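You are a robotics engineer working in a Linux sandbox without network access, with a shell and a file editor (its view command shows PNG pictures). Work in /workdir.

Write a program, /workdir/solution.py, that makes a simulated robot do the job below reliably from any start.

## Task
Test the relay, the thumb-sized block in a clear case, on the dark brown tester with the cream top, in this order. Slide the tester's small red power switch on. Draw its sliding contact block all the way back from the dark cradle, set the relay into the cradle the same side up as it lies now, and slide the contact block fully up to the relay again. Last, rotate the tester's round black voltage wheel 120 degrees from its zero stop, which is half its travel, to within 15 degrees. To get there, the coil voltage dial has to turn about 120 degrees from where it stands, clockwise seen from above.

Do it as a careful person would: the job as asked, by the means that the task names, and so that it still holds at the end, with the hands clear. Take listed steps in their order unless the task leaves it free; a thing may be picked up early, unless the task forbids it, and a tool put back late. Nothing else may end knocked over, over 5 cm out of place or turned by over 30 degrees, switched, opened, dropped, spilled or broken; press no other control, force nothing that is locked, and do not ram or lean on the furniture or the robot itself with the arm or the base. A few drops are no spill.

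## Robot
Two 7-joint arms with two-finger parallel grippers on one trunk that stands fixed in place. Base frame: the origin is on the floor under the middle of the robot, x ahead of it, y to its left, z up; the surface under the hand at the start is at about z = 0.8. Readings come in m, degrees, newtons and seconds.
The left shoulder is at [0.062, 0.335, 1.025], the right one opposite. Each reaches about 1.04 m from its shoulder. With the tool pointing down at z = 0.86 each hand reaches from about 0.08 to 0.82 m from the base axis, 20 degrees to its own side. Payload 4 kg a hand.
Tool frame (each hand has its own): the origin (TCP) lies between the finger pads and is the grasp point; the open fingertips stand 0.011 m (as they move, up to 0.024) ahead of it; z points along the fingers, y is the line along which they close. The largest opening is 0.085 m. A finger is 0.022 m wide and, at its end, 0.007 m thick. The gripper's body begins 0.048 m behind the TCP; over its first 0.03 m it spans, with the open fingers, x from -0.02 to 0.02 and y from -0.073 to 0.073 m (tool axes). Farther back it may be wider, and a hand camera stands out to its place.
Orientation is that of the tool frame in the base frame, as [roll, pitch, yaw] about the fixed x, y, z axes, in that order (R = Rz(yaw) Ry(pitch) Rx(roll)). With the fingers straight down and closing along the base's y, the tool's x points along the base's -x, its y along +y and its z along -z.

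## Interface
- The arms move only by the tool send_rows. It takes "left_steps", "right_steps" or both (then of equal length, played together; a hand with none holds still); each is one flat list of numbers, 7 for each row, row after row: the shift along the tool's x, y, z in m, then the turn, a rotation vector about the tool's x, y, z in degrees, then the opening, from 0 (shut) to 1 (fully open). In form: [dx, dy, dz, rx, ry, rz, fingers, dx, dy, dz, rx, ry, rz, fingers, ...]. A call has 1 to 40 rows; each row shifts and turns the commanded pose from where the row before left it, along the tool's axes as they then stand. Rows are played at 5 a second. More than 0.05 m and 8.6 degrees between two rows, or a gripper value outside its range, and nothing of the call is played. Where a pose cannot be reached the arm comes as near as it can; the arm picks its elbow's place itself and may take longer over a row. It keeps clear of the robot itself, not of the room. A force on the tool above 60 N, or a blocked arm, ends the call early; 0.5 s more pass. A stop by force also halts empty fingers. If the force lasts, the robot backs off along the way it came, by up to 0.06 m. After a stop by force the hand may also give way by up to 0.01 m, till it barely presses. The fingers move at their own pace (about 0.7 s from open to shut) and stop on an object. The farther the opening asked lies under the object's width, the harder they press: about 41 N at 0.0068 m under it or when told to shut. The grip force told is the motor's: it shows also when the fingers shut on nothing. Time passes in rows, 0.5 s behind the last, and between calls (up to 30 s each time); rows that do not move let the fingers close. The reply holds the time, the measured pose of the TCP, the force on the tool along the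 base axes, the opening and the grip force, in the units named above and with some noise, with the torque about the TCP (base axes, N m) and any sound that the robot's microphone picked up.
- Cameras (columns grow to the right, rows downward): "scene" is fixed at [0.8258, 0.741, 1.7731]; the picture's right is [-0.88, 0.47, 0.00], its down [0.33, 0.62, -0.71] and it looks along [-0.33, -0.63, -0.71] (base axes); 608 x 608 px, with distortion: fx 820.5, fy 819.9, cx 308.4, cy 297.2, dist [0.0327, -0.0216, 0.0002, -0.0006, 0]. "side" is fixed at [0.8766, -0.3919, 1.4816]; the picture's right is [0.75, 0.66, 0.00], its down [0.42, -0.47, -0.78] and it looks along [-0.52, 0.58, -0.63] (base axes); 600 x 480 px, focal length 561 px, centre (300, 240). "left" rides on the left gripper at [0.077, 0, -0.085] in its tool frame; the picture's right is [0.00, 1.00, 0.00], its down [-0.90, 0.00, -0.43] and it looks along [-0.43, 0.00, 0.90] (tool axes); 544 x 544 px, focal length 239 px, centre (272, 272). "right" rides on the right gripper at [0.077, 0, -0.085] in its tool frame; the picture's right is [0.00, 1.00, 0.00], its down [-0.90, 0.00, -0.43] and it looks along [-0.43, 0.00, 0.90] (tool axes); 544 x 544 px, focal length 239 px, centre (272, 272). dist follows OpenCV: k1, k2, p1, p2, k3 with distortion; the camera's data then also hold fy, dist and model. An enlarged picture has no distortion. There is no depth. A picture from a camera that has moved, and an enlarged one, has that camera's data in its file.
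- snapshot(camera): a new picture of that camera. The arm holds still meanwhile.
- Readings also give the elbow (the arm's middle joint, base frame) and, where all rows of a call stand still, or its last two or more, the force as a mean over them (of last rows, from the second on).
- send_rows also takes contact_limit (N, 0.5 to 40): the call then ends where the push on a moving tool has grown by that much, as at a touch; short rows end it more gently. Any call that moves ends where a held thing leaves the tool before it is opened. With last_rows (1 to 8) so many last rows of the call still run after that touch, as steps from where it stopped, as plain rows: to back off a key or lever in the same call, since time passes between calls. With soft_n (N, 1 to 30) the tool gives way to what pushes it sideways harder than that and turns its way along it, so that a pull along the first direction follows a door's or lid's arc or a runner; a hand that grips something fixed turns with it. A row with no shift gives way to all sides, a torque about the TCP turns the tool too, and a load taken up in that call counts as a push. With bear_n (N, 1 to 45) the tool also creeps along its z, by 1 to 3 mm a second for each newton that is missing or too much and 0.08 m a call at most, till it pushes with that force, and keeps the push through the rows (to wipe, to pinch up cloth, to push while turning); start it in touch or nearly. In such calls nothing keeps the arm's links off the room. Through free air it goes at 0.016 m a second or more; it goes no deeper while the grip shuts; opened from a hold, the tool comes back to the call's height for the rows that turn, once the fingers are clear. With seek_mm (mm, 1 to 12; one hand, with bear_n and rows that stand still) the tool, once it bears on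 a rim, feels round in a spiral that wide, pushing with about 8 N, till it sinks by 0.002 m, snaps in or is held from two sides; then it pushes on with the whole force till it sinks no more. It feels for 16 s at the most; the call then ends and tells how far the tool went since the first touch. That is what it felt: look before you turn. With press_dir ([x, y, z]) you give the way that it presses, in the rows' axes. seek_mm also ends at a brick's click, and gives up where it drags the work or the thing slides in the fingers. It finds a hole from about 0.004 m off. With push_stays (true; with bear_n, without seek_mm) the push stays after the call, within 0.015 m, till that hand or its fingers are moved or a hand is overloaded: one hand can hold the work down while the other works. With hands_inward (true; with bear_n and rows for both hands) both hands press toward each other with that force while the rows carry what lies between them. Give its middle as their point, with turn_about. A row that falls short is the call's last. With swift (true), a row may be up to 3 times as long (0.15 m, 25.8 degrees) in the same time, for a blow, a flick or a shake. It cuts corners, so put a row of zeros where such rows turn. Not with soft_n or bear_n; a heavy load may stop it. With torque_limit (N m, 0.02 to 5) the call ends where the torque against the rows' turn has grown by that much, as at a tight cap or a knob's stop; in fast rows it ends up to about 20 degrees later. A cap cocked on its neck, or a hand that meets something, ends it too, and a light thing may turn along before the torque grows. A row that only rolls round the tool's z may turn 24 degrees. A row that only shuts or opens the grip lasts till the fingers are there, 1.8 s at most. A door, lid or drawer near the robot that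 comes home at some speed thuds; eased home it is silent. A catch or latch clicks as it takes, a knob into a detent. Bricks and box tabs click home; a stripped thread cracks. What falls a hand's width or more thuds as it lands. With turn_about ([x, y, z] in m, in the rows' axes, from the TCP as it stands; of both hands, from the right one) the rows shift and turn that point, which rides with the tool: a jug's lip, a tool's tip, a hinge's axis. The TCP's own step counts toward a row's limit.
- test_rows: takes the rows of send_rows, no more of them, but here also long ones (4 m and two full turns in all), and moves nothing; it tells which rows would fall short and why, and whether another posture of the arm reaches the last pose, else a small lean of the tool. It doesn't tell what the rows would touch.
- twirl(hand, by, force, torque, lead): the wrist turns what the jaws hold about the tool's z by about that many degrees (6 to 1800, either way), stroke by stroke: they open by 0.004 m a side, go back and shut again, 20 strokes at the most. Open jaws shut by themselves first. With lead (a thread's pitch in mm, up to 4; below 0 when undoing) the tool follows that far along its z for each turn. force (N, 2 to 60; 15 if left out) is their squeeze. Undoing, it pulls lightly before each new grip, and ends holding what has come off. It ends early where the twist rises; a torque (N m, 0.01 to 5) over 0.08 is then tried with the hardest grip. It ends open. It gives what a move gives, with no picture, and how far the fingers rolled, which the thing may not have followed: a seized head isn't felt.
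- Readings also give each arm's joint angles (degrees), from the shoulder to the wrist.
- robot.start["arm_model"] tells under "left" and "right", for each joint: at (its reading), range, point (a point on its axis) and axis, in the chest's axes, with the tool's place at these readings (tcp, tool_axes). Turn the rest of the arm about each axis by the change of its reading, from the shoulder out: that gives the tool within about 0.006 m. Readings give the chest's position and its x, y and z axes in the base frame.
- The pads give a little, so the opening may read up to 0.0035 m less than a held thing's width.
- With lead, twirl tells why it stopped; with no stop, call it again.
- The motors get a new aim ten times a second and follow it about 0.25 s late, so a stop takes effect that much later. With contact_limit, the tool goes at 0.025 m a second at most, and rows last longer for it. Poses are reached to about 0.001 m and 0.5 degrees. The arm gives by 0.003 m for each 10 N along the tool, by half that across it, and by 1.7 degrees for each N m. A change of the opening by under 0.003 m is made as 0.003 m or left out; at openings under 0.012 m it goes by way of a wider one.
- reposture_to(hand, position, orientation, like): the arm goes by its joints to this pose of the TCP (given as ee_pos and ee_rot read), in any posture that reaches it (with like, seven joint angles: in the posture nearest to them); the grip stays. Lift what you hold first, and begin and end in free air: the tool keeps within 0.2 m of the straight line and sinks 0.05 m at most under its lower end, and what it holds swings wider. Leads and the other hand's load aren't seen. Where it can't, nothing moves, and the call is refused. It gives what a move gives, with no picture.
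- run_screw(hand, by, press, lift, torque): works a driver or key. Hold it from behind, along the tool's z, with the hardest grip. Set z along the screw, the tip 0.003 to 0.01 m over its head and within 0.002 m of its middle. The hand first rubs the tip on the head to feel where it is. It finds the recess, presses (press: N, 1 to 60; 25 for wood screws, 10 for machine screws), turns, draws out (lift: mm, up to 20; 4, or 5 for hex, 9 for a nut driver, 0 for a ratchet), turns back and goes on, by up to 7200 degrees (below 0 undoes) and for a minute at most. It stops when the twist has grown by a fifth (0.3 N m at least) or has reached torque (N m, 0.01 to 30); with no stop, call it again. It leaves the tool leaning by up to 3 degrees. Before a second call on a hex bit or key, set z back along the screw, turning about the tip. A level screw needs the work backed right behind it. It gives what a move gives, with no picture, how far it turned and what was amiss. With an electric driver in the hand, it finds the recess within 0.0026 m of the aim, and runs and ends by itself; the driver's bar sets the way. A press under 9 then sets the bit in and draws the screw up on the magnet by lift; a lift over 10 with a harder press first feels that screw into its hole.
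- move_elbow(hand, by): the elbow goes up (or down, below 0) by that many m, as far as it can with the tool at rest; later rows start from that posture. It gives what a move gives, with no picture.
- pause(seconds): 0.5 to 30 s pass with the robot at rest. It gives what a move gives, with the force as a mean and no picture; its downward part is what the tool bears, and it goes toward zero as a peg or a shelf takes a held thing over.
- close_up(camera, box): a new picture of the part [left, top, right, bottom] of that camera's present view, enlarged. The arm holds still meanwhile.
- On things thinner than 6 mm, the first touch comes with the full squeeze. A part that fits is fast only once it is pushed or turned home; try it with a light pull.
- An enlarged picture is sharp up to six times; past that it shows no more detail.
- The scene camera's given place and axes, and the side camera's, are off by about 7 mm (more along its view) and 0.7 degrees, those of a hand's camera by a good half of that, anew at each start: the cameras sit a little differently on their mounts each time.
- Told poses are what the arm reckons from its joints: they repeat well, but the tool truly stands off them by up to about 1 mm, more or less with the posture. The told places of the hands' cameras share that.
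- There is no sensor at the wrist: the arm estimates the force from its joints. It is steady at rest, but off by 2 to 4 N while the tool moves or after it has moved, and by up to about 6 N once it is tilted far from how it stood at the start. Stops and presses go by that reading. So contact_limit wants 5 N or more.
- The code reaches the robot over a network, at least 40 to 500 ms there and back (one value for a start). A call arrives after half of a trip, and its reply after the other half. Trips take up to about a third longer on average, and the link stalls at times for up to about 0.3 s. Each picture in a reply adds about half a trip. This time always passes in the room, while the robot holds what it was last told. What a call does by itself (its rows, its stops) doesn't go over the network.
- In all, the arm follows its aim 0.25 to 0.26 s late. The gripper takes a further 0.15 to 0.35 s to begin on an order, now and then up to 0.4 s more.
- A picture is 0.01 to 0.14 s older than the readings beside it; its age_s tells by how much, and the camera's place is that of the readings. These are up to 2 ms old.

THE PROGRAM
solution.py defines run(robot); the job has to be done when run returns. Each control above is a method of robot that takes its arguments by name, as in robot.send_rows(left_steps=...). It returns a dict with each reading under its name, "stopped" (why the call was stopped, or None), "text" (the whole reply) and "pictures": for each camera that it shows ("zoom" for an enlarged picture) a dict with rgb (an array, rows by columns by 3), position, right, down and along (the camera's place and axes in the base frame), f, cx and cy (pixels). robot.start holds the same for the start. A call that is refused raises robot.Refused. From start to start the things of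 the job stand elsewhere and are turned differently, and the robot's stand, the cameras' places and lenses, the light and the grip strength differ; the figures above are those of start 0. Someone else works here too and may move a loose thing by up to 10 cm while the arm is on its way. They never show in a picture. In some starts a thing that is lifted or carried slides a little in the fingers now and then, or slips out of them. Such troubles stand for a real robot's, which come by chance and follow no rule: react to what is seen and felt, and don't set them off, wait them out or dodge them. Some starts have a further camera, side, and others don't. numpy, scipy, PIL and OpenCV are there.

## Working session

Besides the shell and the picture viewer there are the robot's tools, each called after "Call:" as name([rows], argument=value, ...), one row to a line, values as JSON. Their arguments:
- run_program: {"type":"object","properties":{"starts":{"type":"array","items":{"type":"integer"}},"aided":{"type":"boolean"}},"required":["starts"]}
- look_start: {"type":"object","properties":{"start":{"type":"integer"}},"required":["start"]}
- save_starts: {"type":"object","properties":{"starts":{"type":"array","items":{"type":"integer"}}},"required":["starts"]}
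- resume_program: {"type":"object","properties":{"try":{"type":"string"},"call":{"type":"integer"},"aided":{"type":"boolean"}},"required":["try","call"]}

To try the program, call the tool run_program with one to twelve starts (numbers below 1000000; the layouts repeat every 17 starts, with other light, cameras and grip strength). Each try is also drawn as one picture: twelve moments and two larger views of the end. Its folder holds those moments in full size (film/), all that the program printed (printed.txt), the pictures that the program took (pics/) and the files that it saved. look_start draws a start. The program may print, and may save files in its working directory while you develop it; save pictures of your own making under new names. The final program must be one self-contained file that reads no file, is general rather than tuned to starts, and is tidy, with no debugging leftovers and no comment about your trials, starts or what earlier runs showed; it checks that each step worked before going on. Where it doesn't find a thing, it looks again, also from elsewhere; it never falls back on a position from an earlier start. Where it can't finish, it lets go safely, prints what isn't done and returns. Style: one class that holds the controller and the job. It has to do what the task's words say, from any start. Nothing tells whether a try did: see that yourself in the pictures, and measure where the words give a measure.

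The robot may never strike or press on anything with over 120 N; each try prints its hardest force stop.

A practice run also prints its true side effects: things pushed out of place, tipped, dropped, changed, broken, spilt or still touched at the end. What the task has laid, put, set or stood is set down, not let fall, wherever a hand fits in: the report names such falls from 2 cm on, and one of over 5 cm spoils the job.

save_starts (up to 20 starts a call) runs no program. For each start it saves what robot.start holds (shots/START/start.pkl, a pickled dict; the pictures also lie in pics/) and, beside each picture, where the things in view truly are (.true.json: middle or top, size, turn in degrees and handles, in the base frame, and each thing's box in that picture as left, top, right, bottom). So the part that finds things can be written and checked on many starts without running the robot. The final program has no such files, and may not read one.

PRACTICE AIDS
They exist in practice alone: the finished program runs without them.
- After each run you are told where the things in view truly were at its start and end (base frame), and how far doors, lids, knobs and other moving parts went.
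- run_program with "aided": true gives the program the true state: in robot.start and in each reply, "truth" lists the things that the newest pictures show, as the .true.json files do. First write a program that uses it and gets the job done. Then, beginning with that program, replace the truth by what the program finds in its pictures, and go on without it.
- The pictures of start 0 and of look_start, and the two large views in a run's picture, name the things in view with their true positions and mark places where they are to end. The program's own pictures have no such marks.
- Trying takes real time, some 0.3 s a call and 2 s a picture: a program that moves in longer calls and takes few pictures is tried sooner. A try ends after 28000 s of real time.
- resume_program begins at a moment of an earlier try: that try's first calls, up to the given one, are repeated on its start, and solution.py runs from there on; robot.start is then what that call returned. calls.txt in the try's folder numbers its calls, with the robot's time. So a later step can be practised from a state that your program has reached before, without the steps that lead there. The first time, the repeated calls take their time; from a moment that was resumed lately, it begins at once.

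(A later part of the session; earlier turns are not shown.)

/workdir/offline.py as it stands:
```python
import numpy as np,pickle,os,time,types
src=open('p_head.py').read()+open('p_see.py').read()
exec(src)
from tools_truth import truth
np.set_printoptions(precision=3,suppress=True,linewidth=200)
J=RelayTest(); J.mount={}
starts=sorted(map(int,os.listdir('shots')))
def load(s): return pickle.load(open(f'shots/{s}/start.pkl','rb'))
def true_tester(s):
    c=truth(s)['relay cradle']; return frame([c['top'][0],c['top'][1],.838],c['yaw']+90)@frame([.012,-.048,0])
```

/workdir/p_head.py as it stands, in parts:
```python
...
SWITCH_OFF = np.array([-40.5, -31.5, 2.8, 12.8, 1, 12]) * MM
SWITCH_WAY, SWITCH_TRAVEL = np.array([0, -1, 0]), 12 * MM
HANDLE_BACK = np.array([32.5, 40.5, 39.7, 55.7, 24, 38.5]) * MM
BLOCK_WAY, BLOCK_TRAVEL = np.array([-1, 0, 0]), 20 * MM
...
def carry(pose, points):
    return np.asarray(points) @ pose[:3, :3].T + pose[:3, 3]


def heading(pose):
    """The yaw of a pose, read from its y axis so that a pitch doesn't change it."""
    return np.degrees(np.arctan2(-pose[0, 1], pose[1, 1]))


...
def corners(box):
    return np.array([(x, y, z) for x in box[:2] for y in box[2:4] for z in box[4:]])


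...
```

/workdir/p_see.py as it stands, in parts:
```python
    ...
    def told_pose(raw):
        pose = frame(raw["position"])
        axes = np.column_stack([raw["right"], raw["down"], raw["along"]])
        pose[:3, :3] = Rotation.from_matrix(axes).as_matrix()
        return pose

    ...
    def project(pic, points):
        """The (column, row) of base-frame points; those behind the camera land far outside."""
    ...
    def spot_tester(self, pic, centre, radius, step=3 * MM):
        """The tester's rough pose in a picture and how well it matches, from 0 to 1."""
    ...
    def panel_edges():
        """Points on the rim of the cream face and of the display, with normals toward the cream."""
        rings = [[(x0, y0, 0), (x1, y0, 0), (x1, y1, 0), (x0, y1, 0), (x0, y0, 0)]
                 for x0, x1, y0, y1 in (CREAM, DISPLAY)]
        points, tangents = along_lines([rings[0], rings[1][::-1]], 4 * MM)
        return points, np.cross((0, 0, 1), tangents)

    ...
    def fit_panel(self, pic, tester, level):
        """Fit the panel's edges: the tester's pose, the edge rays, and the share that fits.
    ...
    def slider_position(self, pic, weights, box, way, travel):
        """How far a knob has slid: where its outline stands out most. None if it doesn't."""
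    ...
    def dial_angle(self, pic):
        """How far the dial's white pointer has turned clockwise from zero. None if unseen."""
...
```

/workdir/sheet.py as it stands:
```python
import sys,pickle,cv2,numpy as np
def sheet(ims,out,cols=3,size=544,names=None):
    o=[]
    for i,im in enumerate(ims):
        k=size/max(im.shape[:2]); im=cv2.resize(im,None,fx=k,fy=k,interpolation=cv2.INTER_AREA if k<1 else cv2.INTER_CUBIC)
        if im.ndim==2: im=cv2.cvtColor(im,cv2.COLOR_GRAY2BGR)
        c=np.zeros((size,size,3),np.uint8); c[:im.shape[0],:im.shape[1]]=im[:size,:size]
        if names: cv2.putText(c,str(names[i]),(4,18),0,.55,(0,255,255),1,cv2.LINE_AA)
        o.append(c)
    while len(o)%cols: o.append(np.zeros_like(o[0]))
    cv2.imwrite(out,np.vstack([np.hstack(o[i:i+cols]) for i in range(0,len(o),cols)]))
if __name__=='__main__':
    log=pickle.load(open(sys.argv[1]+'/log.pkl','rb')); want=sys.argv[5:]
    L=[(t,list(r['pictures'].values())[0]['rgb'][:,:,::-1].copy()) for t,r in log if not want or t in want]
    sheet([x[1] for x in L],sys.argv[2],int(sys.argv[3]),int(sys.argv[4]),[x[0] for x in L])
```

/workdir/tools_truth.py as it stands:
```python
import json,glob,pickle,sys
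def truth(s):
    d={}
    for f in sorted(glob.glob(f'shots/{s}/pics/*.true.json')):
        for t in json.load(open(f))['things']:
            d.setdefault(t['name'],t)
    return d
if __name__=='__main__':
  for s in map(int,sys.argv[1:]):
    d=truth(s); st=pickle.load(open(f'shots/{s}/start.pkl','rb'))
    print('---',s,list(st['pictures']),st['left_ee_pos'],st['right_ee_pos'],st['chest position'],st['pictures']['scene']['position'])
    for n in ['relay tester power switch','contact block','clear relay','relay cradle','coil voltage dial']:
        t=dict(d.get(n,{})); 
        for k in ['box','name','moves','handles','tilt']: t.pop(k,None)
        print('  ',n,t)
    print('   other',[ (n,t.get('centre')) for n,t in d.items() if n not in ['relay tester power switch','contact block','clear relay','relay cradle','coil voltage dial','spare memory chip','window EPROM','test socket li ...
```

View /workdir/start0/pics/000_scene.png

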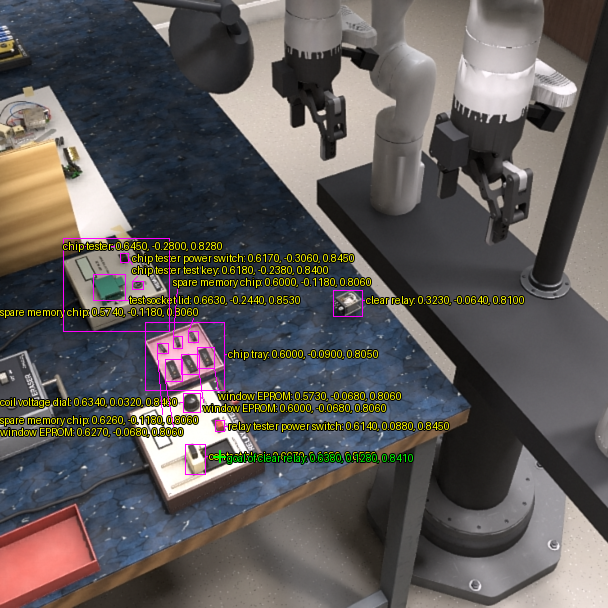

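```bash
cd /workdir && python3 sheet.py runs/004_start1 v/s.png 4 400 && python3 -c "
import pickle
for r in ['002_start1','004_start1']:
  print([ (t,list(x['pictures'])) for t,x in pickle.load(open('runs/%s/log.pkl'%r,'rb'))])
"; cat runs/004_start1/solution.py | tail -30; cat runs/004_start1/printed.txt | cut -c1-300; python3 tools_truth.py 1
```

```text
[('scene tester', ['zoom']), ('scene relay', ['zoom']), ('t0', ['left']), ('t0z', ['zoom']), ('t0cr', ['zoom']), ('t0dial', ['zoom']), ('t0sw', ['zoom']), ('t1', ['left']), ('t1cr', ['zoom']), ('r0', ['left']), ('r0z', ['zoom']), ('r1', ['left']), ('r1z', ['zoom']), ('r2', ['left']), ('r2z', ['zoom'])]
[('v0', ['left']), ('v0z', ['zoom']), ('v0cr', ['zoom']), ('v1', ['left']), ('v1z', ['zoom']), ('v1cr', ['zoom']), ('v2', ['left']), ('v2z', ['zoom']), ('v2cr', ['zoom']), ('v3', ['left']), ('v3z', ['zoom']), ('v3cr', ['zoom']), ('v4', ['left']), ('v4z', ['zoom']), ('v4cr', ['zoom']), ('v5', ['left']), ('v5z', ['zoom']), ('v5cr', ['zoom']), ('sw0', ['left']), ('sw', ['left']), ('sw', ['left']), ('sw', ['left']), ('sw', ['left']), ('sw', ['left']), ('sw', ['left']), ('sw', ['left']), ('sw', ['left']), ('sw up', ['left']), ('bl0', ['left']), ('bl', ['left']), ('bl', ['left']), ('bl', ['left']), ('bl', ['left']), ('bl', ['left']), ('bl', ['left']), ('bl', ['left']), ('bl', ['left']), ('bl', ['left']), ('bl', ['left']), ('bl up', ['left']), ('open', ['left']), ('opencr', ['zoom'])]
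    # views for the model
    for i,(d,yaw,tilt) in enumerate([((.06,0,.12),0,0),((0,0,.10),0,-20),((0,.03,.12),90,0),((-.03,0,.12),180,0),((0,-.0,.10),180,-20),((0,0,.10),90,-25)]):
        b.go(mid+d,down(yaw,tilt),tag='view'); b.last=robot.pause(seconds=.5)
        pic=b.snap('left',f'v{i}')['pictures']['left']; b.zoom('left',pic,mid,.105,f'v{i}z')
        b.zoom('left',pic,cr+[.015,0,0],.05,f'v{i}cr'); 
    # fingertip length: touch the panel
    b.go(mid+[0,0,.06],down(0),g=0,tag='shut')
    b.go(mid+[0,0,.028],down(0),tag='near')
    b.go(mid+[0,0,.012],down(0),step=.001,contact_limit=5,tag='touch')
    b.last=robot.pause(seconds=.5); b.say('left','rest')
    b.go(mid+[0,0,.06],down(0),g=.02/.085,tag='up')
    # switch
    b.go(sw+[0,0,.05],down(0),tag='over switch')
    b.go(sw+[0,0,.022],down(0),step=.01,tag='round switch'); tr('sw0')
    for k in range(4,20,2):
        b.go(sw+[0,-k*.001,.022],down(0),step=.002,tag=f'sw {k}'); tr('sw')
    b.go(sw+[0,-.012,.022],down(0),tag='back'); b.go(sw+[0,-.012,.07],down(0),tag='up'); tr('sw up')
    # block
    b.go(bl+[0,0,.05],down(90),tag='over block')
    b.go(bl+[0,0,.02],down(90),step=.01,tag='round block'); tr('bl0')
    for k in [6,8,10,14,18,22,24,26,27,28]:
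        b.go(bl+[k*.001,0,.02],down(90),step=.002,tag=f'bl {k}'); tr('bl')
    b.go(bl+[.0195,0,.02],down(90),tag='back'); b.go(bl+[.0195,0,.06],down(90),tag='up'); tr('bl up')
    b.go(mid+[.06,0,.12],down(0),g=1,tag='view');pic=b.snap('left','open')['pictures']['left']; b.zoom('left',pic,cr+[.015,0,0],.05,'opencr')
    b.go([.42,.1,.9],down(0),tag='to relay')
    b.last=robot.move_elbow(hand='left',by=-.22); b.say('left','elbow'); print(b.last['text'])
    b.go(rel+[0,0,.06],down(80),tag='over relay')
    b.go(rel+[0,0,.06],down(260),tag='over relay')
    b.go([.3,-.05,.87],down(180),tag='r')
    b.go([.42,.1,.9],down(180),tag='r')
view t 2.6 pos [0.6535 0.0794 0.9614] err [-0.5 -0.6  0.4] rot [180.0, -0.2, 179.9] F [-1.3, 2.3, -1.9] T [-0.2, -0.22, -0.07] w 0.0853 0.0 q [14.8, 54.2, -26.6, 39.8, 21.2, 89.3, 148.6] el [0.3901, 0.249, 1.273] None []
view t 5.4 pos [0.5943 0.0802 0.9395] err [ 0.3  0.2 -1.5] rot [179.9, 20.0, -179.8] F [2.1, -0.3, 0.0] T [0.17, 0.17, -0.05] w 0.0853 0.1 q [14.4, 34.5, -25.8, 86.5, 34.4, 49.6, 125.7] el [0.29, 0.2769, 1.3731] None []
view t 10.0 pos [0.5937 0.1098 0.9612] err [-0.3 -0.2  0.2] rot [179.9, 0.2, -90.1] F [-1.6, 1.5, 1.1] T [-0.14, -0.3, -0.08] w 0.0853 0.1 q [17.0, 41.1, -11.1, 62.8, 7.5, 76.9, 63.0] el [0.325, 0.2541, 1.343] None []
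view t 14.4 pos [0.5642 0.0798 0.9616] err [ 0.2 -0.2  0.6] rot [179.6, -0.2, 0.3] F [-1.3, 0.0, -1.5] T [0.12, -0.21, -0.1] w 0.0853 0.0 q [30.8, 37.9, 9.0, 68.1, -6.0, 74.1, -22.3] el [0.285, 0.2021, 1.356] None []
view t 17.4 pos [0.5942 0.0797 0.9416] err [ 0.2 -0.3  0.6] rot [-179.9, 19.9, -0.1] F [1.0, -0.4, -1.3] T [0.15, 0.21, -0.11] w 0.0853 0.0 q [22.5, 62.2, 6.0, 25.5, -12.3, 111.0, -21.2] el [0.406, 0.1919, 1.2201] None []
view t 20.4 pos [0.5923 0.0807 0.941 ] err [-1.7  0.7  0. ] rot [-179.2, 20.7, -22.2] F [-0.3, 2.2, 0.8] T [-0.13, -0.15, 0.15] w 0.0853 0.0 q [24.8, 66.0, -1.0, 17.7, 0.7, 116.9, -2.8] el [0.4109, 0.1741, 1.196] None []
shut t 26.5 pos [0.5944 0.0803 0.9004] err [ 0.4  0.3 -0.6] rot [179.8, 0.0, -180.0] F [-0.2, 1.0, 1.7] T [0.05, -0.13, -0.05] w 0.0 20.4 q [10.3, 49.0, -32.2, 65.2, 25.1, 72.4, 139.2] el [0.3711, 0.28, 1.3031] None []
near t 27.4 pos [0.5939 0.0802 0.8697] err [-0.1  0.2  0.7] rot [179.8, 0.0, -179.9] F [0.5, 2.0, 0.3] T [-0.26, -0.05, 0.02] w 0.0 19.7 q [10.3, 50.8, -31.5, 67.8, 26.0, 68.3, 138.1] el [0.38, 0.278, 1.294] None []
touch t 30.4 pos [0.5939 0.0801 0.8616] err [-0.1  0.1  8.6] rot [179.8, 0.0, -179.9] F [0.5, 0.3, 1.2] T [0.14, 0.04, -0.01] w 0.0 20.4 q [10.3, 51.3, -31.4, 68.3, 26.3, 67.4, 137.9] el [0.382, 0.2779, 1.29] stopped in row 12 (left hand): the force on the tool changed by as much as was asked; the c
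rest t 31.5 pos [0.594  0.08   0.8616] err None rot [179.8, 0.0, -179.9] F [0.8, 0.0, 0.7] T [0.14, 0.04, -0.02] w 0.0 20.7 q [10.3, 51.3, -31.4, 68.3, 26.3, 67.4, 137.8] el [0.382, 0.2779, 1.29] None []
up t 32.7 pos [0.5938 0.0797 0.9009] err [-0.2 -0.3 -0.1] rot [-179.8, -0.2, 179.6] F [0.8, -0.2, 1.6] T [0.09, 0.06, -0.03] w 0.02 0.0 q [9.9, 49.0, -32.7, 65.3, 25.0, 72.4, 139.6] el [0.3718, 0.2822, 1.3031] None []
over switch t 33.7 pos [0.5639 0.0885 0.8952] err [-0.1  0.5  0.2] rot [-180.0, 0.5, -179.8] F [1.4, 1.8, 0.5] T [-0.22, 0.1, -0.05] w 0.02 0.1 q [8.5, 45.1, -32.9, 74.7, 25.1, 66.8, 136.5] el [0.3527, 0.2921, 1.324] None []
round switch t 34.9 pos [0.5638 0.0873 0.8665] err [-0.2 -0.7 -0.5] rot [-180.0, -0.3, -179.9] F [0.1, 0.4, 0.4] T [0.09, -0.1, 0.05] w 0.02 0.1 q [8.8, 47.6, -32.4, 75.7, 25.8, 64.2, 136.0] el [0.3659, 0.2891, 1.3109] None []
   TRUTH sw0 {'relay tester power switch': (0.0, [0.564, 0.088, 0.845], None, None), 'contact block': (0.0195, [0.617, 0.128, 0.855], None, None), 'clear relay': (None, [0.294, 0.049, 0.81], 170.0, 0), 'coil voltage dial': (0.0, [0.584, 0.032, 0.846], None, None), 'relay tester': (None, [0.594, 0.08
sw 4 t 36.0 pos [0.5643 0.0845 0.867 ] err [0.3 0.5 0. ] rot [-180.0, -0.3, -179.9] F [-0.5, 1.3, 0.5] T [-0.03, -0.15, -0.05] w 0.02 0.1 q [9.1, 47.7, -32.3, 75.3, 25.8, 64.5, 135.9] el [0.366, 0.287, 1.31] None []
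   TRUTH sw {'relay tester power switch': (0.0, [0.564, 0.088, 0.845], None, None), 'contact block': (0.0195, [0.617, 0.128, 0.855], None, None), 'clear relay': (None, [0.294, 0.049, 0.81], 170.0, 0), 'coil voltage dial': (0.0, [0.584, 0.032, 0.846], None, None), 'relay tester': (None, [0.594, 0.08,
sw 6 t 37.1 pos [0.5642 0.0823 0.8673] err [0.2 0.3 0.3] rot [-179.7, 0.2, 179.6] F [0.7, 1.7, 0.0] T [-0.19, 0.02, 0.03] w 0.02 0.0 q [9.2, 47.5, -32.5, 75.8, 26.0, 63.8, 135.9] el [0.365, 0.2869, 1.3119] None []
   TRUTH sw {'relay tester power switch': (0.0, [0.564, 0.088, 0.845], None, None), 'contact block': (0.0195, [0.617, 0.128, 0.855], None, None), 'clear relay': (None, [0.294, 0.049, 0.81], 170.0, 0), 'coil voltage dial': (0.0, [0.584, 0.032, 0.846], None, None), 'relay tester': (None, [0.594, 0.08,
sw 8 t 38.2 pos [0.5639 0.0795 0.8674] err [-0.1 -0.5  0.4] rot [179.7, -0.1, -180.0] F [0.0, 1.7, -0.7] T [-0.04, -0.06, -0.06] w 0.02 1.0 q [10.0, 47.8, -32.1, 74.9, 26.1, 64.7, 135.3] el [0.366, 0.283, 1.3101] None []
   TRUTH sw {'relay tester power switch': (0.0026, [0.564, 0.085, 0.845], None, None), 'contact block': (0.0195, [0.617, 0.128, 0.855], None, None), 'clear relay': (None, [0.294, 0.049, 0.81], 170.0, 0), 'coil voltage dial': (0.0, [0.584, 0.032, 0.846], None, None), 'relay tester': (None, [0.594, 0.
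sw 10 t 39.1 pos [0.5635 0.0779 0.8664] err [-0.5 -0.1 -0.6] rot [179.9, 0.4, 180.0] F [0.3, 0.5, 0.7] T [0.1, -0.06, -0.12] w 0.02 0.2 q [10.1, 47.6, -32.1, 75.6, 26.2, 63.8, 134.8] el [0.365, 0.2821, 1.3109] None []
   TRUTH sw {'relay tester power switch': (0.0047, [0.564, 0.083, 0.845], None, None), 'contact block': (0.0195, [0.617, 0.128, 0.855], None, None), 'clear relay': (None, [0.294, 0.049, 0.81], 170.0, 0), 'coil voltage dial': (0.0, [0.584, 0.032, 0.846], None, None), 'relay tester': (None, [0.594, 0.
sw 12 t 40.3 pos [0.5644 0.0763 0.8667] err [ 0.4  0.3 -0.3] rot [-179.8, -0.2, -179.9] F [0.9, 1.5, -0.1] T [0.0, 0.19, 0.04] w 0.02 0.1 q [10.0, 48.1, -32.3, 74.5, 25.8, 64.8, 135.3] el [0.3669, 0.2818, 1.3079] None []
   TRUTH sw {'relay tester power switch': (0.0061, [0.564, 0.082, 0.845], None, None), 'contact block': (0.0195, [0.617, 0.128, 0.855], None, None), 'clear relay': (None, [0.294, 0.049, 0.81], 170.0, 0), 'coil voltage dial': (0.0, [0.584, 0.032, 0.846], None, None), 'relay tester': (None, [0.594, 0.
sw 14 t 41.4 pos [0.5644 0.0737 0.867 ] err [ 0.4 -0.3  0. ] rot [-179.9, -0.3, 180.0] F [0.9, 1.4, 0.2] T [-0.02, 0.25, -0.01] w 0.02 0.2 q [10.3, 48.2, -32.3, 74.2, 25.8, 64.9, 135.2] el [0.3681, 0.281, 1.3078] None []
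   TRUTH sw {'relay tester power switch': (0.0086, [0.564, 0.079, 0.845], None, None), 'contact block': (0.0195, [0.617, 0.128, 0.855], None, None), 'clear relay': (None, [0.294, 0.049, 0.81], 170.0, 0), 'coil voltage dial': (0.0, [0.584, 0.032, 0.846], None, None), 'relay tester': (None, [0.594, 0.
sw 16 t 42.3 pos [0.5632 0.072  0.8671] err [-0.8  0.   0.1] rot [179.9, 0.3, 180.0] F [0.9, 0.4, -1.1] T [0.07, 0.06, -0.05] w 0.02 0.0 q [10.8, 47.9, -32.1, 74.8, 26.2, 64.4, 134.5] el [0.3661, 0.278, 1.3088] None []
   TRUTH sw {'relay tester power switch': (0.0119, [0.564, 0.076, 0.845], None, None), 'contact block': (0.0195, [0.617, 0.128, 0.855], None, None), 'clear relay': (None, [0.294, 0.049, 0.81], 170.0, 0), 'coil voltage dial': (0.0, [0.584, 0.032, 0.846], None, None), 'relay tester': (None, [0.594, 0.
sw 18 t 43.4 pos [0.5644 0.0703 0.8672] err [0.4 0.3 0.2] rot [179.7, 0.0, -179.9] F [0.3, 0.9, 0.4] T [-0.03, 0.04, -0.03] w 0.02 0.0 q [11.1, 48.3, -32.0, 73.9, 26.1, 65.1, 134.5] el [0.367, 0.2762, 1.3068] None []
   TRUTH sw {'relay tester power switch': (0.012, [0.564, 0.076, 0.845], None, None), 'contact block': (0.0195, [0.617, 0.128, 0.855], None, None), 'clear relay': (None, [0.294, 0.049, 0.81], 170.0, 0), 'coil voltage dial': (0.0, [0.584, 0.032, 0.846], None, None), 'relay tester': (None, [0.594, 0.0
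back t 44.4 pos [0.5635 0.0759 0.867 ] err [-0.5 -0.1  0. ] rot [-179.8, -0.2, 180.0] F [-0.9, 0.1, -0.1] T [0.14, -0.14, -0.07] w 0.02 0.1 q [10.0, 48.1, -32.4, 74.6, 25.8, 64.7, 135.2] el [0.3669, 0.2819, 1.3091] None []
up t 45.5 pos [0.5639 0.0757 0.9149] err [-0.1 -0.3 -0.1] rot [179.8, 0.1, -180.0] F [1.3, -0.3, -0.7] T [0.04, 0.11, -0.09] w 0.02 0.1 q [10.1, 45.0, -33.5, 70.9, 24.6, 71.0, 136.3] el [0.352, 0.284, 1.325] None []
   TRUTH sw up {'relay tester power switch': (0.012, [0.564, 0.076, 0.845], None, None), 'contact block': (0.0195, [0.617, 0.128, 0.855], None, None), 'clear relay': (None, [0.294, 0.049, 0.81], 170.0, 0), 'coil voltage dial': (0.0, [0.584, 0.032, 0.846], None, None), 'sprung relay contacts': (-0.0,
over block t 48.6 pos [0.6188 0.1284 0.9213] err [ 0.8  0.4 -0.7] rot [179.8, -0.3, -89.9] F [0.4, 0.0, 0.1] T [0.09, -0.2, -0.05] w 0.02 0.2 q [13.7, 45.3, -12.6, 62.6, 8.9, 73.0, 64.7] el [0.3511, 0.2648, 1.3221] None []
round block t 49.8 pos [0.6182 0.1281 0.8923] err [0.2 0.1 0.3] rot [-179.9, 0.2, -90.1] F [0.4, 1.1, 1.5] T [-0.02, -0.04, 0.02] w 0.02 0.1 q [14.0, 46.6, -12.2, 65.7, 9.7, 68.6, 64.1] el [0.357, 0.2619, 1.315] None []
   TRUTH bl0 {'relay tester power switch': (0.012, [0.564, 0.076, 0.845], None, None), 'contact block': (0.0195, [0.617, 0.128, 0.855], None, None), 'clear relay': (None, [0.294, 0.049, 0.81], 170.0, 0), 'coil voltage dial': (0.0, [0.584, 0.032, 0.846], None, None), 'sprung relay contacts': (-0.0, [
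bl 6 t 51.1 pos [0.6232 0.128  0.8921] err [-0.8  0.   0.1] rot [-179.9, 0.1, -90.1] F [-0.8, -0.1, 0.2] T [0.13, -0.16, 0.02] w 0.02 0.0 q [14.0, 47.2, -12.2, 64.4, 9.7, 69.3, 64.3] el [0.3599, 0.2609, 1.312] None []
   TRUTH bl {'relay tester power switch': (0.012, [0.564, 0.076, 0.845], None, None), 'contact block': (0.0195, [0.617, 0.128, 0.855], None, None), 'clear relay': (None, [0.294, 0.049, 0.81], 170.0, 0), 'coil voltage dial': (0.0, [0.584, 0.032, 0.846], None, None), 'sprung relay contacts': (-0.0, [0
bl 8 t 52.3 pos [0.6263 0.1276 0.8925] err [ 0.3 -0.4  0.5] rot [-179.9, 0.1, -90.1] F [-2.1, 0.8, 0.9] T [0.06, -0.07, -0.04] w 0.0205 1.6 q [14.0, 47.6, -12.2, 63.4, 9.7, 69.8, 64.5] el [0.3621, 0.2608, 1.3092] None []
   TRUTH bl {'relay tester power switch': (0.012, [0.564, 0.076, 0.845], None, None), 'contact block': (0.017, [0.619, 0.128, 0.855], None, None), 'clear relay': (None, [0.294, 0.049, 0.81], 170.0, 0), 'coil voltage dial': (0.0, [0.584, 0.032, 0.846], None, None), 'sprung relay contacts': (-0.0, [0.
bl 10 t 53.2 pos [0.6276 0.1277 0.8921] err [-0.4 -0.3  0.1] rot [179.7, -0.3, -90.1] F [-0.9, -0.3, 2.7] T [0.04, 0.18, 0.03] w 0.0205 0.9 q [13.6, 48.0, -12.4, 62.8, 9.4, 70.2, 64.9] el [0.3639, 0.2619, 1.3071] None []
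   TRUTH bl {'relay tester power switch': (0.012, [0.564, 0.076, 0.845], None, None), 'contact block': (0.0158, [0.62, 0.128, 0.855], None, None), 'clear relay': (None, [0.294, 0.049, 0.81], 170.0, 0), 'coil voltage dial': (0.0, [0.584, 0.032, 0.846], None, None), 'sprung relay contacts': (-0.0, [0.
bl 14 t 54.5 pos [0.6321 0.129  0.8915] err [ 0.1  1.  -0.5] rot [-179.7, -0.1, -89.6] F [-0.8, 1.3, 0.5] T [-0.19, 0.06, -0.06] w 0.0205 0.9 q [13.7, 48.1, -12.1, 62.5, 9.6, 69.9, 64.5] el [0.3649, 0.2608, 1.3071] None []
   TRUTH bl {'relay tester power switch': (0.012, [0.564, 0.076, 0.845], None, None), 'contact block': (0.0111, [0.625, 0.128, 0.855], None, None), 'clear relay': (None, [0.294, 0.049, 0.81], 170.0, 0), 'coil voltage dial': (0.0, [0.584, 0.032, 0.846], None, None), 'sprung relay contacts': (-0.0, [0
bl 18 t 55.9 pos [0.6362 0.1273 0.8926] err [ 0.2 -0.7  0.6] rot [-179.9, 0.0, -90.2] F [-1.0, 0.2, -0.1] T [0.14, -0.11, -0.07] w 0.0205 0.7 q [13.9, 49.0, -12.2, 60.6, 9.7, 71.2, 65.1] el [0.369, 0.2591, 1.302] None []
   TRUTH bl {'relay tester power switch': (0.012, [0.564, 0.076, 0.845], None, None), 'contact block': (0.0069, [0.629, 0.128, 0.855], None, None), 'clear relay': (None, [0.294, 0.049, 0.81], 170.0, 0), 'coil voltage dial': (0.0, [0.584, 0.032, 0.846], None, None), 'sprung relay contacts': (-0.0, [0
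bl 22 t 57.0 pos [0.6401 0.1286 0.8922] err [0.1 0.6 0.2] rot [-179.9, 0.0, -90.2] F [0.2, -0.7, -0.4] T [-0.05, 0.04, 0.04] w 0.02 0.5 q [13.7, 49.4, -12.1, 59.8, 9.7, 71.5, 65.4] el [0.3709, 0.2601, 1.3] None []
   TRUTH bl {'relay tester power switch': (0.012, [0.564, 0.076, 0.845], None, None), 'contact block': (0.0031, [0.633, 0.128, 0.855], None, None), 'clear relay': (None, [0.294, 0.049, 0.81], 170.0, 0), 'coil voltage dial': (0.0, [0.584, 0.032, 0.846], None, None), 'sprung relay contacts': (-0.0, [0
bl 24 t 58.1 pos [0.6415 0.1282 0.8915] err [-0.5  0.2 -0.5] rot [-179.9, 0.0, -89.7] F [-1.7, 1.0, -0.6] T [0.02, -0.2, -0.02] w 0.02 0.7 q [13.8, 49.7, -12.0, 59.3, 9.7, 71.8, 65.0] el [0.3721, 0.2589, 1.298] None []
   TRUTH bl {'relay tester power switch': (0.012, [0.564, 0.076, 0.845], None, None), 'contact block': (0.0015, [0.635, 0.128, 0.855], None, None), 'clear relay': (None, [0.294, 0.049, 0.81], 170.0, 0), 'coil voltage dial': (0.0, [0.584, 0.032, 0.846], None, None), 'sprung relay contacts': (-0.0, [0
bl 26 t 59.3 pos [0.6436 0.1281 0.8914] err [-0.4  0.1 -0.6] rot [179.7, 0.2, -90.1] F [-2.7, 2.2, 0.4] T [0.0, -0.15, 0.0] w 0.0205 1.6 q [13.9, 50.4, -12.1, 58.0, 9.7, 72.9, 65.5] el [0.3749, 0.2581, 1.2941] None []
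   TRUTH bl {'relay tester power switch': (0.012, [0.564, 0.076, 0.845], None, None), 'contact block': (-0.0, [0.636, 0.128, 0.855], None, None), 'clear relay': (None, [0.294, 0.049, 0.81], 170.0, 0), 'coil voltage dial': (0.0, [0.584, 0.032, 0.846], None, None), 'sprung relay contacts': (-0.0, [0.6
bl 27 t 60.2 pos [0.6439 0.1281 0.8913] err [-1.1  0.1 -0.7] rot [179.5, 0.2, -90.2] F [-4.5, 2.2, -0.1] T [0.0, -0.11, -0.02] w 0.0208 1.9 q [13.9, 50.6, -12.1, 57.6, 9.7, 73.2, 65.6] el [0.3761, 0.2579, 1.2929] None []
   TRUTH bl {'relay tester power switch': (0.012, [0.564, 0.076, 0.845], None, None), 'contact block': (-0.0, [0.636, 0.128, 0.855], None, None), 'clear relay': (None, [0.294, 0.049, 0.81], 170.0, 0), 'coil voltage dial': (0.0, [0.584, 0.032, 0.846], None, None), 'sprung relay contacts': (-0.0, [0.6
bl 28 t 61.3 pos [0.6449 0.1277 0.8919] err [-1.1 -0.3 -0.1] rot [179.8, -0.2, -89.8] F [-7.7, 2.2, -0.5] T [0.04, -0.02, -0.1] w 0.0213 3.1 q [13.7, 50.4, -12.1, 57.8, 9.5, 72.8, 65.5] el [0.3762, 0.259, 1.2942] None []
   TRUTH bl {'relay tester power switch': (0.012, [0.565, 0.076, 0.845], None, None), 'contact block': (-0.0, [0.637, 0.128, 0.855], None, None), 'clear relay': (None, [0.294, 0.049, 0.81], 170.0, 0), 'coil voltage dial': (0.0, [0.584, 0.032, 0.846], None, None), 'sprung relay contacts': (-0.0, [0.6
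back t 62.3 pos [0.6405 0.128  0.893 ] err [3. 0. 1.] rot [-179.3, -0.2, -89.8] F [-0.2, 1.3, 0.7] T [0.01, -0.09, -0.08] w 0.02 0.1 q [13.7, 49.0, -12.1, 60.5, 9.7, 70.6, 65.0] el [0.3691, 0.26, 1.3022] None []
up t 63.0 pos [0.6374 0.128  0.9324] err [-0.1  0.   0.4] rot [-179.8, 0.0, -90.3] F [-0.5, -0.3, -0.4] T [0.26, -0.11, 0.04] w 0.02 0.0 q [13.9, 47.2, -12.5, 56.7, 9.5, 76.8, 65.7] el [0.3599, 0.2608, 1.3118] None []
   TRUTH bl up {'relay tester power switch': (0.012, [0.565, 0.076, 0.845], None, None), 'contact block': (-0.0, [0.637, 0.128, 0.855], None, None), 'clear relay': (None, [0.294, 0.049, 0.81], 170.0, 0), 'coil voltage dial': (0.0, [0.584, 0.032, 0.846], None, None), 'sprung relay contacts': (-0.0, [
view t 66.3 pos [0.6543 0.0798 0.9613] err [ 0.3 -0.2  0.3] rot [-179.8, -0.1, 179.9] F [-0.6, 0.5, -0.3] T [0.04, -0.19, -0.06] w 0.0853 0.0 q [13.8, 54.6, -29.8, 39.9, 23.6, 89.4, 147.7] el [0.3929, 0.2551, 1.271] None []
to relay t 68.6 pos [0.4192 0.0995 0.9004] err [-0.8 -0.5  0.4] rot [179.7, 0.1, -179.7] F [1.0, 0.4, -1.0] T [0.16, 0.07, -0.01] w 0.0853 0.0 q [9.9, 29.6, -33.1, 102.0, 19.7, 54.3, 128.5] el [0.263, 0.3011, 1.3921] None []
elbow t 71.6 pos [0.4196 0.0997 0.8995] err None rot [179.8, -0.2, -179.7] F [-0.6, 1.6, 0.5] T [-0.14, -0.14, -0.04] w 0.0853 0.1 q [-10.1, 68.9, -98.6, 101.1, 67.4, 94.1, 86.3] el [0.4418, 0.4111, 1.1819] None []
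clock: 71.6
left_ee_pos: [0.4196, 0.0997, 0.8995]
left_ee_rot: [179.8, -0.2, -179.7]
left_contact_force: [-0.6, 1.6, 0.5]
left_wrist_torque: [-0.14, -0.14, -0.04]
left_width: 0.0853
left_gripper_force: 0.1
left_joint angles: [-10.1, 68.9, -98.6, 101.1, 67.4, 94.1, 86.3]
left_elbow: [0.4418, 0.4111, 1.1819]
right_ee_pos: [0.5178, -0.1658, 1.0762]
right_ee_rot: [179.9, 0.1, 179.9]
right_contact_force: [0.2, 0.4, -0.8]
right_wrist_torque: [-0.03, 0.11, -0.02]
right_width: 0.0853
right_gripper_force: 0.0
right_joint angles: [-15.5, 49.8, -91.3, 68.4, 52.2, 104.6, 121.5]
right_elbow: [0.3629, -0.4259, 1.3009]
chest position: [0.0, -0.0001, 1.0249]
chest axes: [[1.0, 0.0, 0.0], [0.0, 1.0, 0.0], [0.0, 0.0, 1.0]]
over relay t 74.2 pos [0.2944 0.0493 0.8701] err [0.4 0.3 0.1] rot [-179.5, 0.2, -100.0] F [2.1, 0.9, -0.1] T [0.07, 0.23, -0.04] w 0.0853 0.2 q [2.2, 54.0, -83.9, 115.1, 58.8, 71.2, -10.0] el [0.3971, 0.328, 1.2769] None []
over relay t 79.4 pos [0.294  0.0486 0.87  ] err [ 0.  -0.4 -0. ] rot [-179.5, 0.2, 79.7] F [1.4, -0.6, -1.7] T [0.15, 0.1, 0.02] w 0.0853 0.1 q [5.3, 77.6, -106.9, 114.7, 71.1, 99.3, 156.7] el [0.4692, 0.3051, 1.121] None []
r t 81.0 pos [0.2959 0.0189 0.8699] err [-4.1 68.9 -0.1] rot [-179.9, 0.0, 56.0] F [-0.5, 1.9, 1.4] T [-0.14, -0.15, 0.02] w 0.0853 0.1 q [15.3, 90.2, -119.5, 110.7, 78.9, 117.5, 175.4] el [0.47, 0.2339, 1.0289] None []
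r t 81.8 pos [0.2952 0.0195 0.8699] err [-124.8  -80.5  -30.1] rot [-180.0, 0.0, 56.0] F [-0.2, 1.0, 1.4] T [-0.03, -0.09, 0.11] w 0.0853 0.0 q [15.3, 90.1, -119.4, 110.9, 78.7, 117.4, 175.0] el [0.47, 0.2339, 1.0289] None []
--- 1 ['scene', 'right', 'left', 'side'] [0.3902, 0.2432, 1.1622] [0.5178, -0.1658, 1.0761] [0.0, -0.0001, 1.0249] [0.8444 0.7477 1.7058]
   relay tester power switch {'centre': [0.564, 0.088, 0.845], 'axis': [0.0, -1.0, 0.0], 'now': 0.0, 'shut_open': [0.0, 0.012]}
   contact block {'centre': [0.617, 0.128, 0.855], 'axis': [-1.0, 0.0, 0.0], 'now': 0.0195, 'shut_open': [0.0, 0.02]}
   clear relay {'centre': [0.294, 0.049, 0.81], 'size': [0.026, 0.04, 0.021], 'yaw': 170.0, 'foot_top_z': [0.8, 0.821]}
   relay cradle {'top': [0.588, 0.128, 0.841], 'size': [0.031, 0.046], 'yaw': -90.0}
   coil voltage dial {'centre': [0.584, 0.032, 0.846], 'axis': [0.0, 0.0, -1.0], 'pivot': [0.584, 0.032, 0.838], 'now': 0.0, 'shut_open': [0.0, 240.0]}
   other [('chip tester power switch', [0.567, -0.306, 0.845]), ('chip tray', [0.55, -0.09, 0.805]), ('chip tester', [0.595, -0.28, 0.828])]
```

```bash
cd /workdir && python3 sheet.py runs/004_start1 v/s.png 3 500 v0z v0cr v1z v2z v3z opencr && cat > t3.py <<'EOF'
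from offline import *
import sys
L=dict((t,list(r['pictures'].values())[0]) for t,r in pickle.load(open('runs/004_start1/log.pkl','rb')))
T=true_tester(1); print(T[:3,3])
x=np.load('x.npy')
def pic(n,c=True):
    p=dict(L[n]); P=J.told_pose(p)
    if c:
        M=np.eye(4); M[:3,3]=x[:3]; M[:3,:3]=Rotation.from_rotvec(x[3:6]).as_matrix(); P=P@M
    p['pose']=P; return p
if __name__=='__main__':
  for n in ['v0','v1','v2','v3','v0z','v1z','v2z','v3z','v4z','v5z']:
    p=pic(n,False); t0=time.time(); sc,G=J.spot_tester(p,T[:3,3]+[.02,-.02,0],.2); t1=time.time()
    F,r,sh=J.fit_panel(p,G,False); t2=time.time()
    F2,r,sh2=J.fit_panel(pic(n),G,True)
    print(n,'%.2f'%sc,(G[:3,3]-T[:3,3])*1000,'%.1f'%heading(G),'|',(F[:3,3]-T[:3,3])*1000,'%.2f %.2f'%(heading(F),sh),'|',(F2[:3,3]-T[:3,3])*1000,'%.2f %.2f'%(heading(F2),sh2),'%.2f %.2f'%(t1-t0,t2-t1))
  J.tester=T
  for n in ['v0z','v1z','v2z','v3z','v4z','v5z','v0cr','v2cr','open','opencr']:
    p=pic(n); print(n,J.slider_position(p,(1,-1,0),SWITCH_OFF,SWITCH_WAY,SWITCH_TRAVEL),J.slider_position(p,(-.3,-.4,-.3),HANDLE_BACK,BLOCK_WAY,BLOCK_TRAVEL),J.dial_angle(p))
EOF
python3 t3.py
```

```text
[0.6   0.08  0.838]
v0 0.59 [5. 1. 0.] -0.0 | [  4.539   0.712 -10.512] 0.32 0.74 | [-0.541 -2.001  0.   ] -0.08 0.70 0.17 0.17
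v1 0.53 [2. 1. 0.] -0.0 | [ 7.898  0.672 -7.927] 0.46 0.70 | [ 0.349 -1.672  0.   ] 0.05 0.63 0.15 0.20
v2 0.58 [-4.  1.  0.] -0.0 | [ -2.725   2.734 -10.859] 0.14 0.74 | [ 0.032 -1.851  0.   ] 0.02 0.68 0.15 0.14
v3 0.60 [-1. -5.  0.] -0.0 | [-4.566 -4.814 -9.974] 0.29 0.72 | [-0.15  -1.997  0.   ] 0.05 0.69 0.15 0.14
v0z 0.59 [5. 1. 0.] -0.0 | [ 4.417  0.82  -9.56 ] 0.22 0.87 | [-0.061 -1.984  0.   ] 0.04 0.88 0.15 0.13
v1z 0.54 [2. 1. 0.] -0.0 | [ 7.478  1.282 -7.443] 0.26 0.79 | [ 0.12  -1.665  0.   ] -0.01 0.80 0.15 0.13
v2z 0.57 [-4.  1.  0.] -0.0 | [-2.881  2.659 -9.795] 0.21 0.81 | [ 0.064 -1.813  0.   ] 0.02 0.81 0.15 0.14
v3z 0.59 [-1. -5.  0.] -0.0 | [-4.58  -4.857 -9.842] 0.24 0.90 | [-0.047 -1.949  0.   ] -0.01 0.85 0.15 0.13
v4z 0.51 [-4. -5.  0.] -0.0 | [-7.675 -4.691 -7.552] 0.28 0.85 | [-0.21  -1.945  0.   ] -0.03 0.83 0.15 0.14
v5z 0.53 [-4. -2.  0.] -0.0 | [-8.508 -1.342 -7.139] 0.28 0.78 | [-0.616 -1.923  0.   ] 0.00 0.71 0.16 0.13
v0z 0.0019499999999999917 0.018349999999999967 -9.0
v1z 0.0014499999999999923 0.017249999999999967 4.0
v2z 0.0015499999999999921 0.018599999999999967 -3.0
v3z 0.0016999999999999917 0.01954999999999996 -15.0
v4z 0.0016999999999999917 0.020499999999999963 None
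v5z 0.001599999999999992 0.02064999999999996 None
v0cr 0.0018499999999999916 0.018349999999999967 None
v2cr 0.0014499999999999923 0.018449999999999963 None
open 0.014149999999999972 -0.0021500000000000013 -3.0
opencr 0.013499999999999972 0.011011111111111088 None
```

View /workdir/v/s.png

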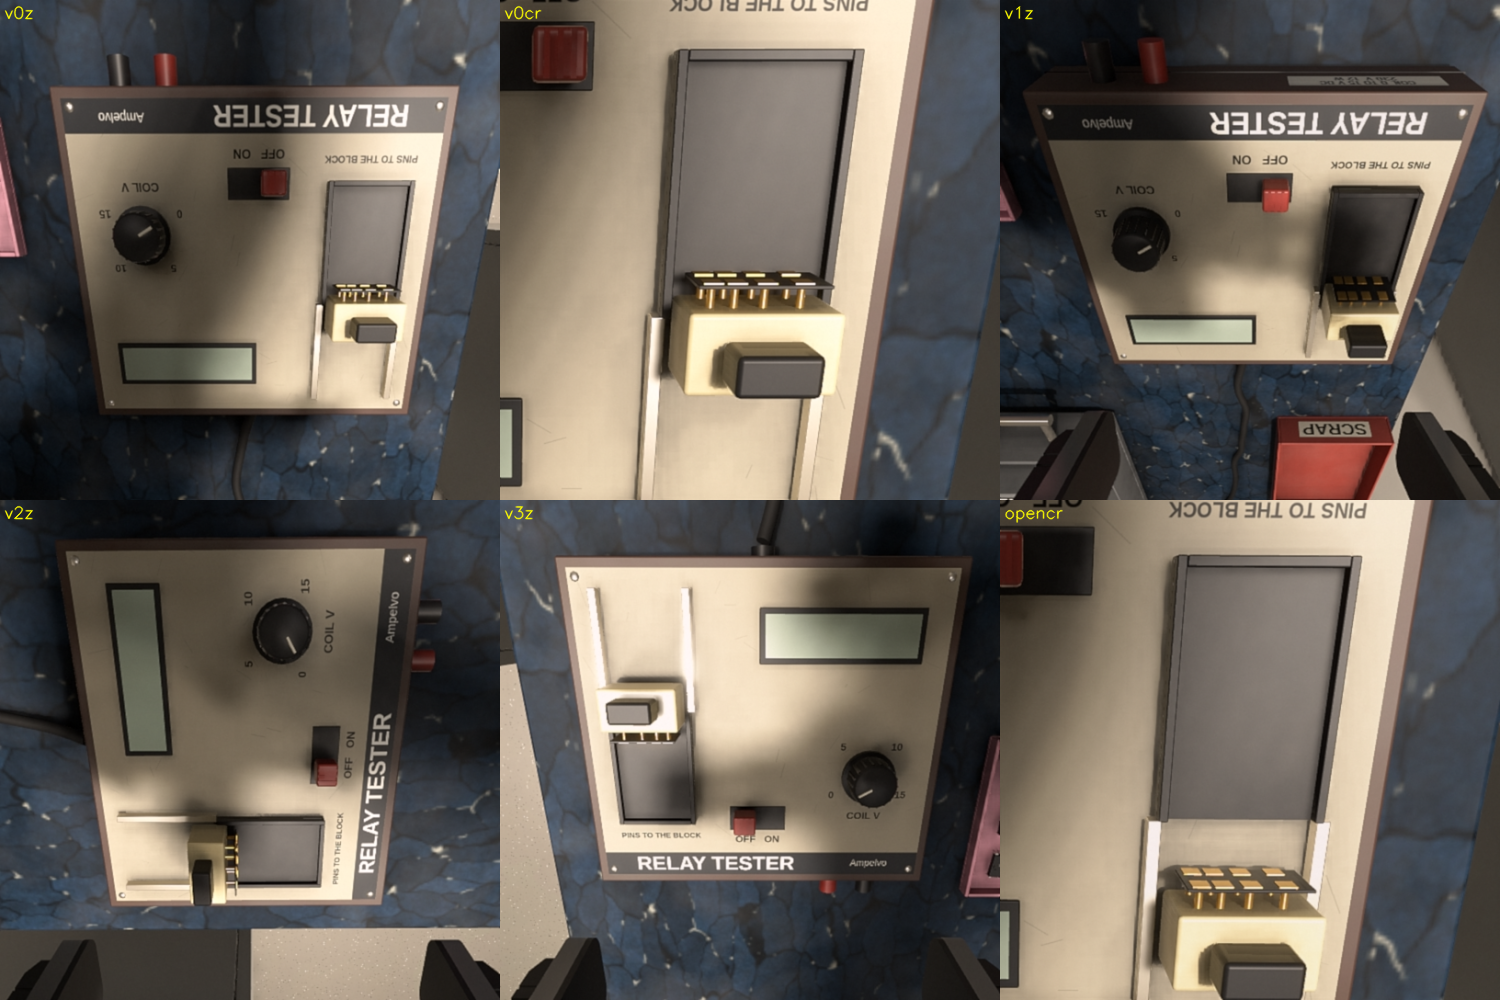

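```bash
cd /workdir && python3 -c "
import numpy as np
np.set_printoptions(precision=5,suppress=True)
print(np.load('x.npy'))"; cat meas2.py; cat > t4.py <<'EOF'
from t3 import *
from sheet import sheet
ims=[]
for n in ['v0z','v3z']:
    p=pic(n); F,r,sh=J.fit_panel(p,T,True); print(F[:3,3]); im=p['rgb'][:,:,::-1].copy(); k=2; im=cv2.resize(im,None,fx=k,fy=k,interpolation=cv2.INTER_CUBIC)
    pts,nn=J.panel_edges()
    for q,ok in zip(J.project(p,carry(F,pts)),np.isfinite(r[:,0])): cv2.circle(im,tuple(int(v) for v in (q+.5)*k),2,(0,255,0) if ok else (0,0,255),-1)
    for box in (SWITCH_OFF,CRADLE,HANDLE_BACK-np.array([.0195,.0195,0,0,0,0])):
        for q in J.project(p,carry(F,corners(box))): cv2.circle(im,tuple(int(v) for v in (q+.5)*k),2,(255,255,0),-1)
    ims.append(im)
sheet(ims,'v/s.png',2,950)
EOF
python3 t4.py
```

```text
[-0.00239  0.00051 -0.011    0.001   -0.00306  0.00236  0.5458   0.66598
  0.00197  0.1542   0.8387 ]
from fitpanel import *
from sheet import sheet
x=np.load('x.npy')
lg=dict((t,list(r['pictures'].values())[0]) for t,r in pickle.load(open('runs/002_start1/log.pkl','rb')))
ims=[];nm=[]
for z in [.8208,.8008]:
  for n in ['r0z','r1z','r2z']:
    im=rect(corr(lg[n],x[:6]),(.294,.0475),.025,z,.0001,260)[:,:,::-1].copy(); im=(255*(im/255)**.7).astype(np.uint8)
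    for k in range(0,500,50):
      im[k,::4]=(0,255,0); im[::4,k]=(0,255,0); cv2.putText(im,str(k//10-25),(k+2,32),0,.4,(0,255,255)); cv2.putText(im,str(k//10-25),(2,k+12),0,.4,(0,255,255))
    ims.append(im); nm.append(f'{n} {z}')
sheet(ims,'v/a.png',3,500,nm)
[0.6   0.08  0.838]
[0.6   0.078 0.838]
[0.6   0.078 0.838]
```

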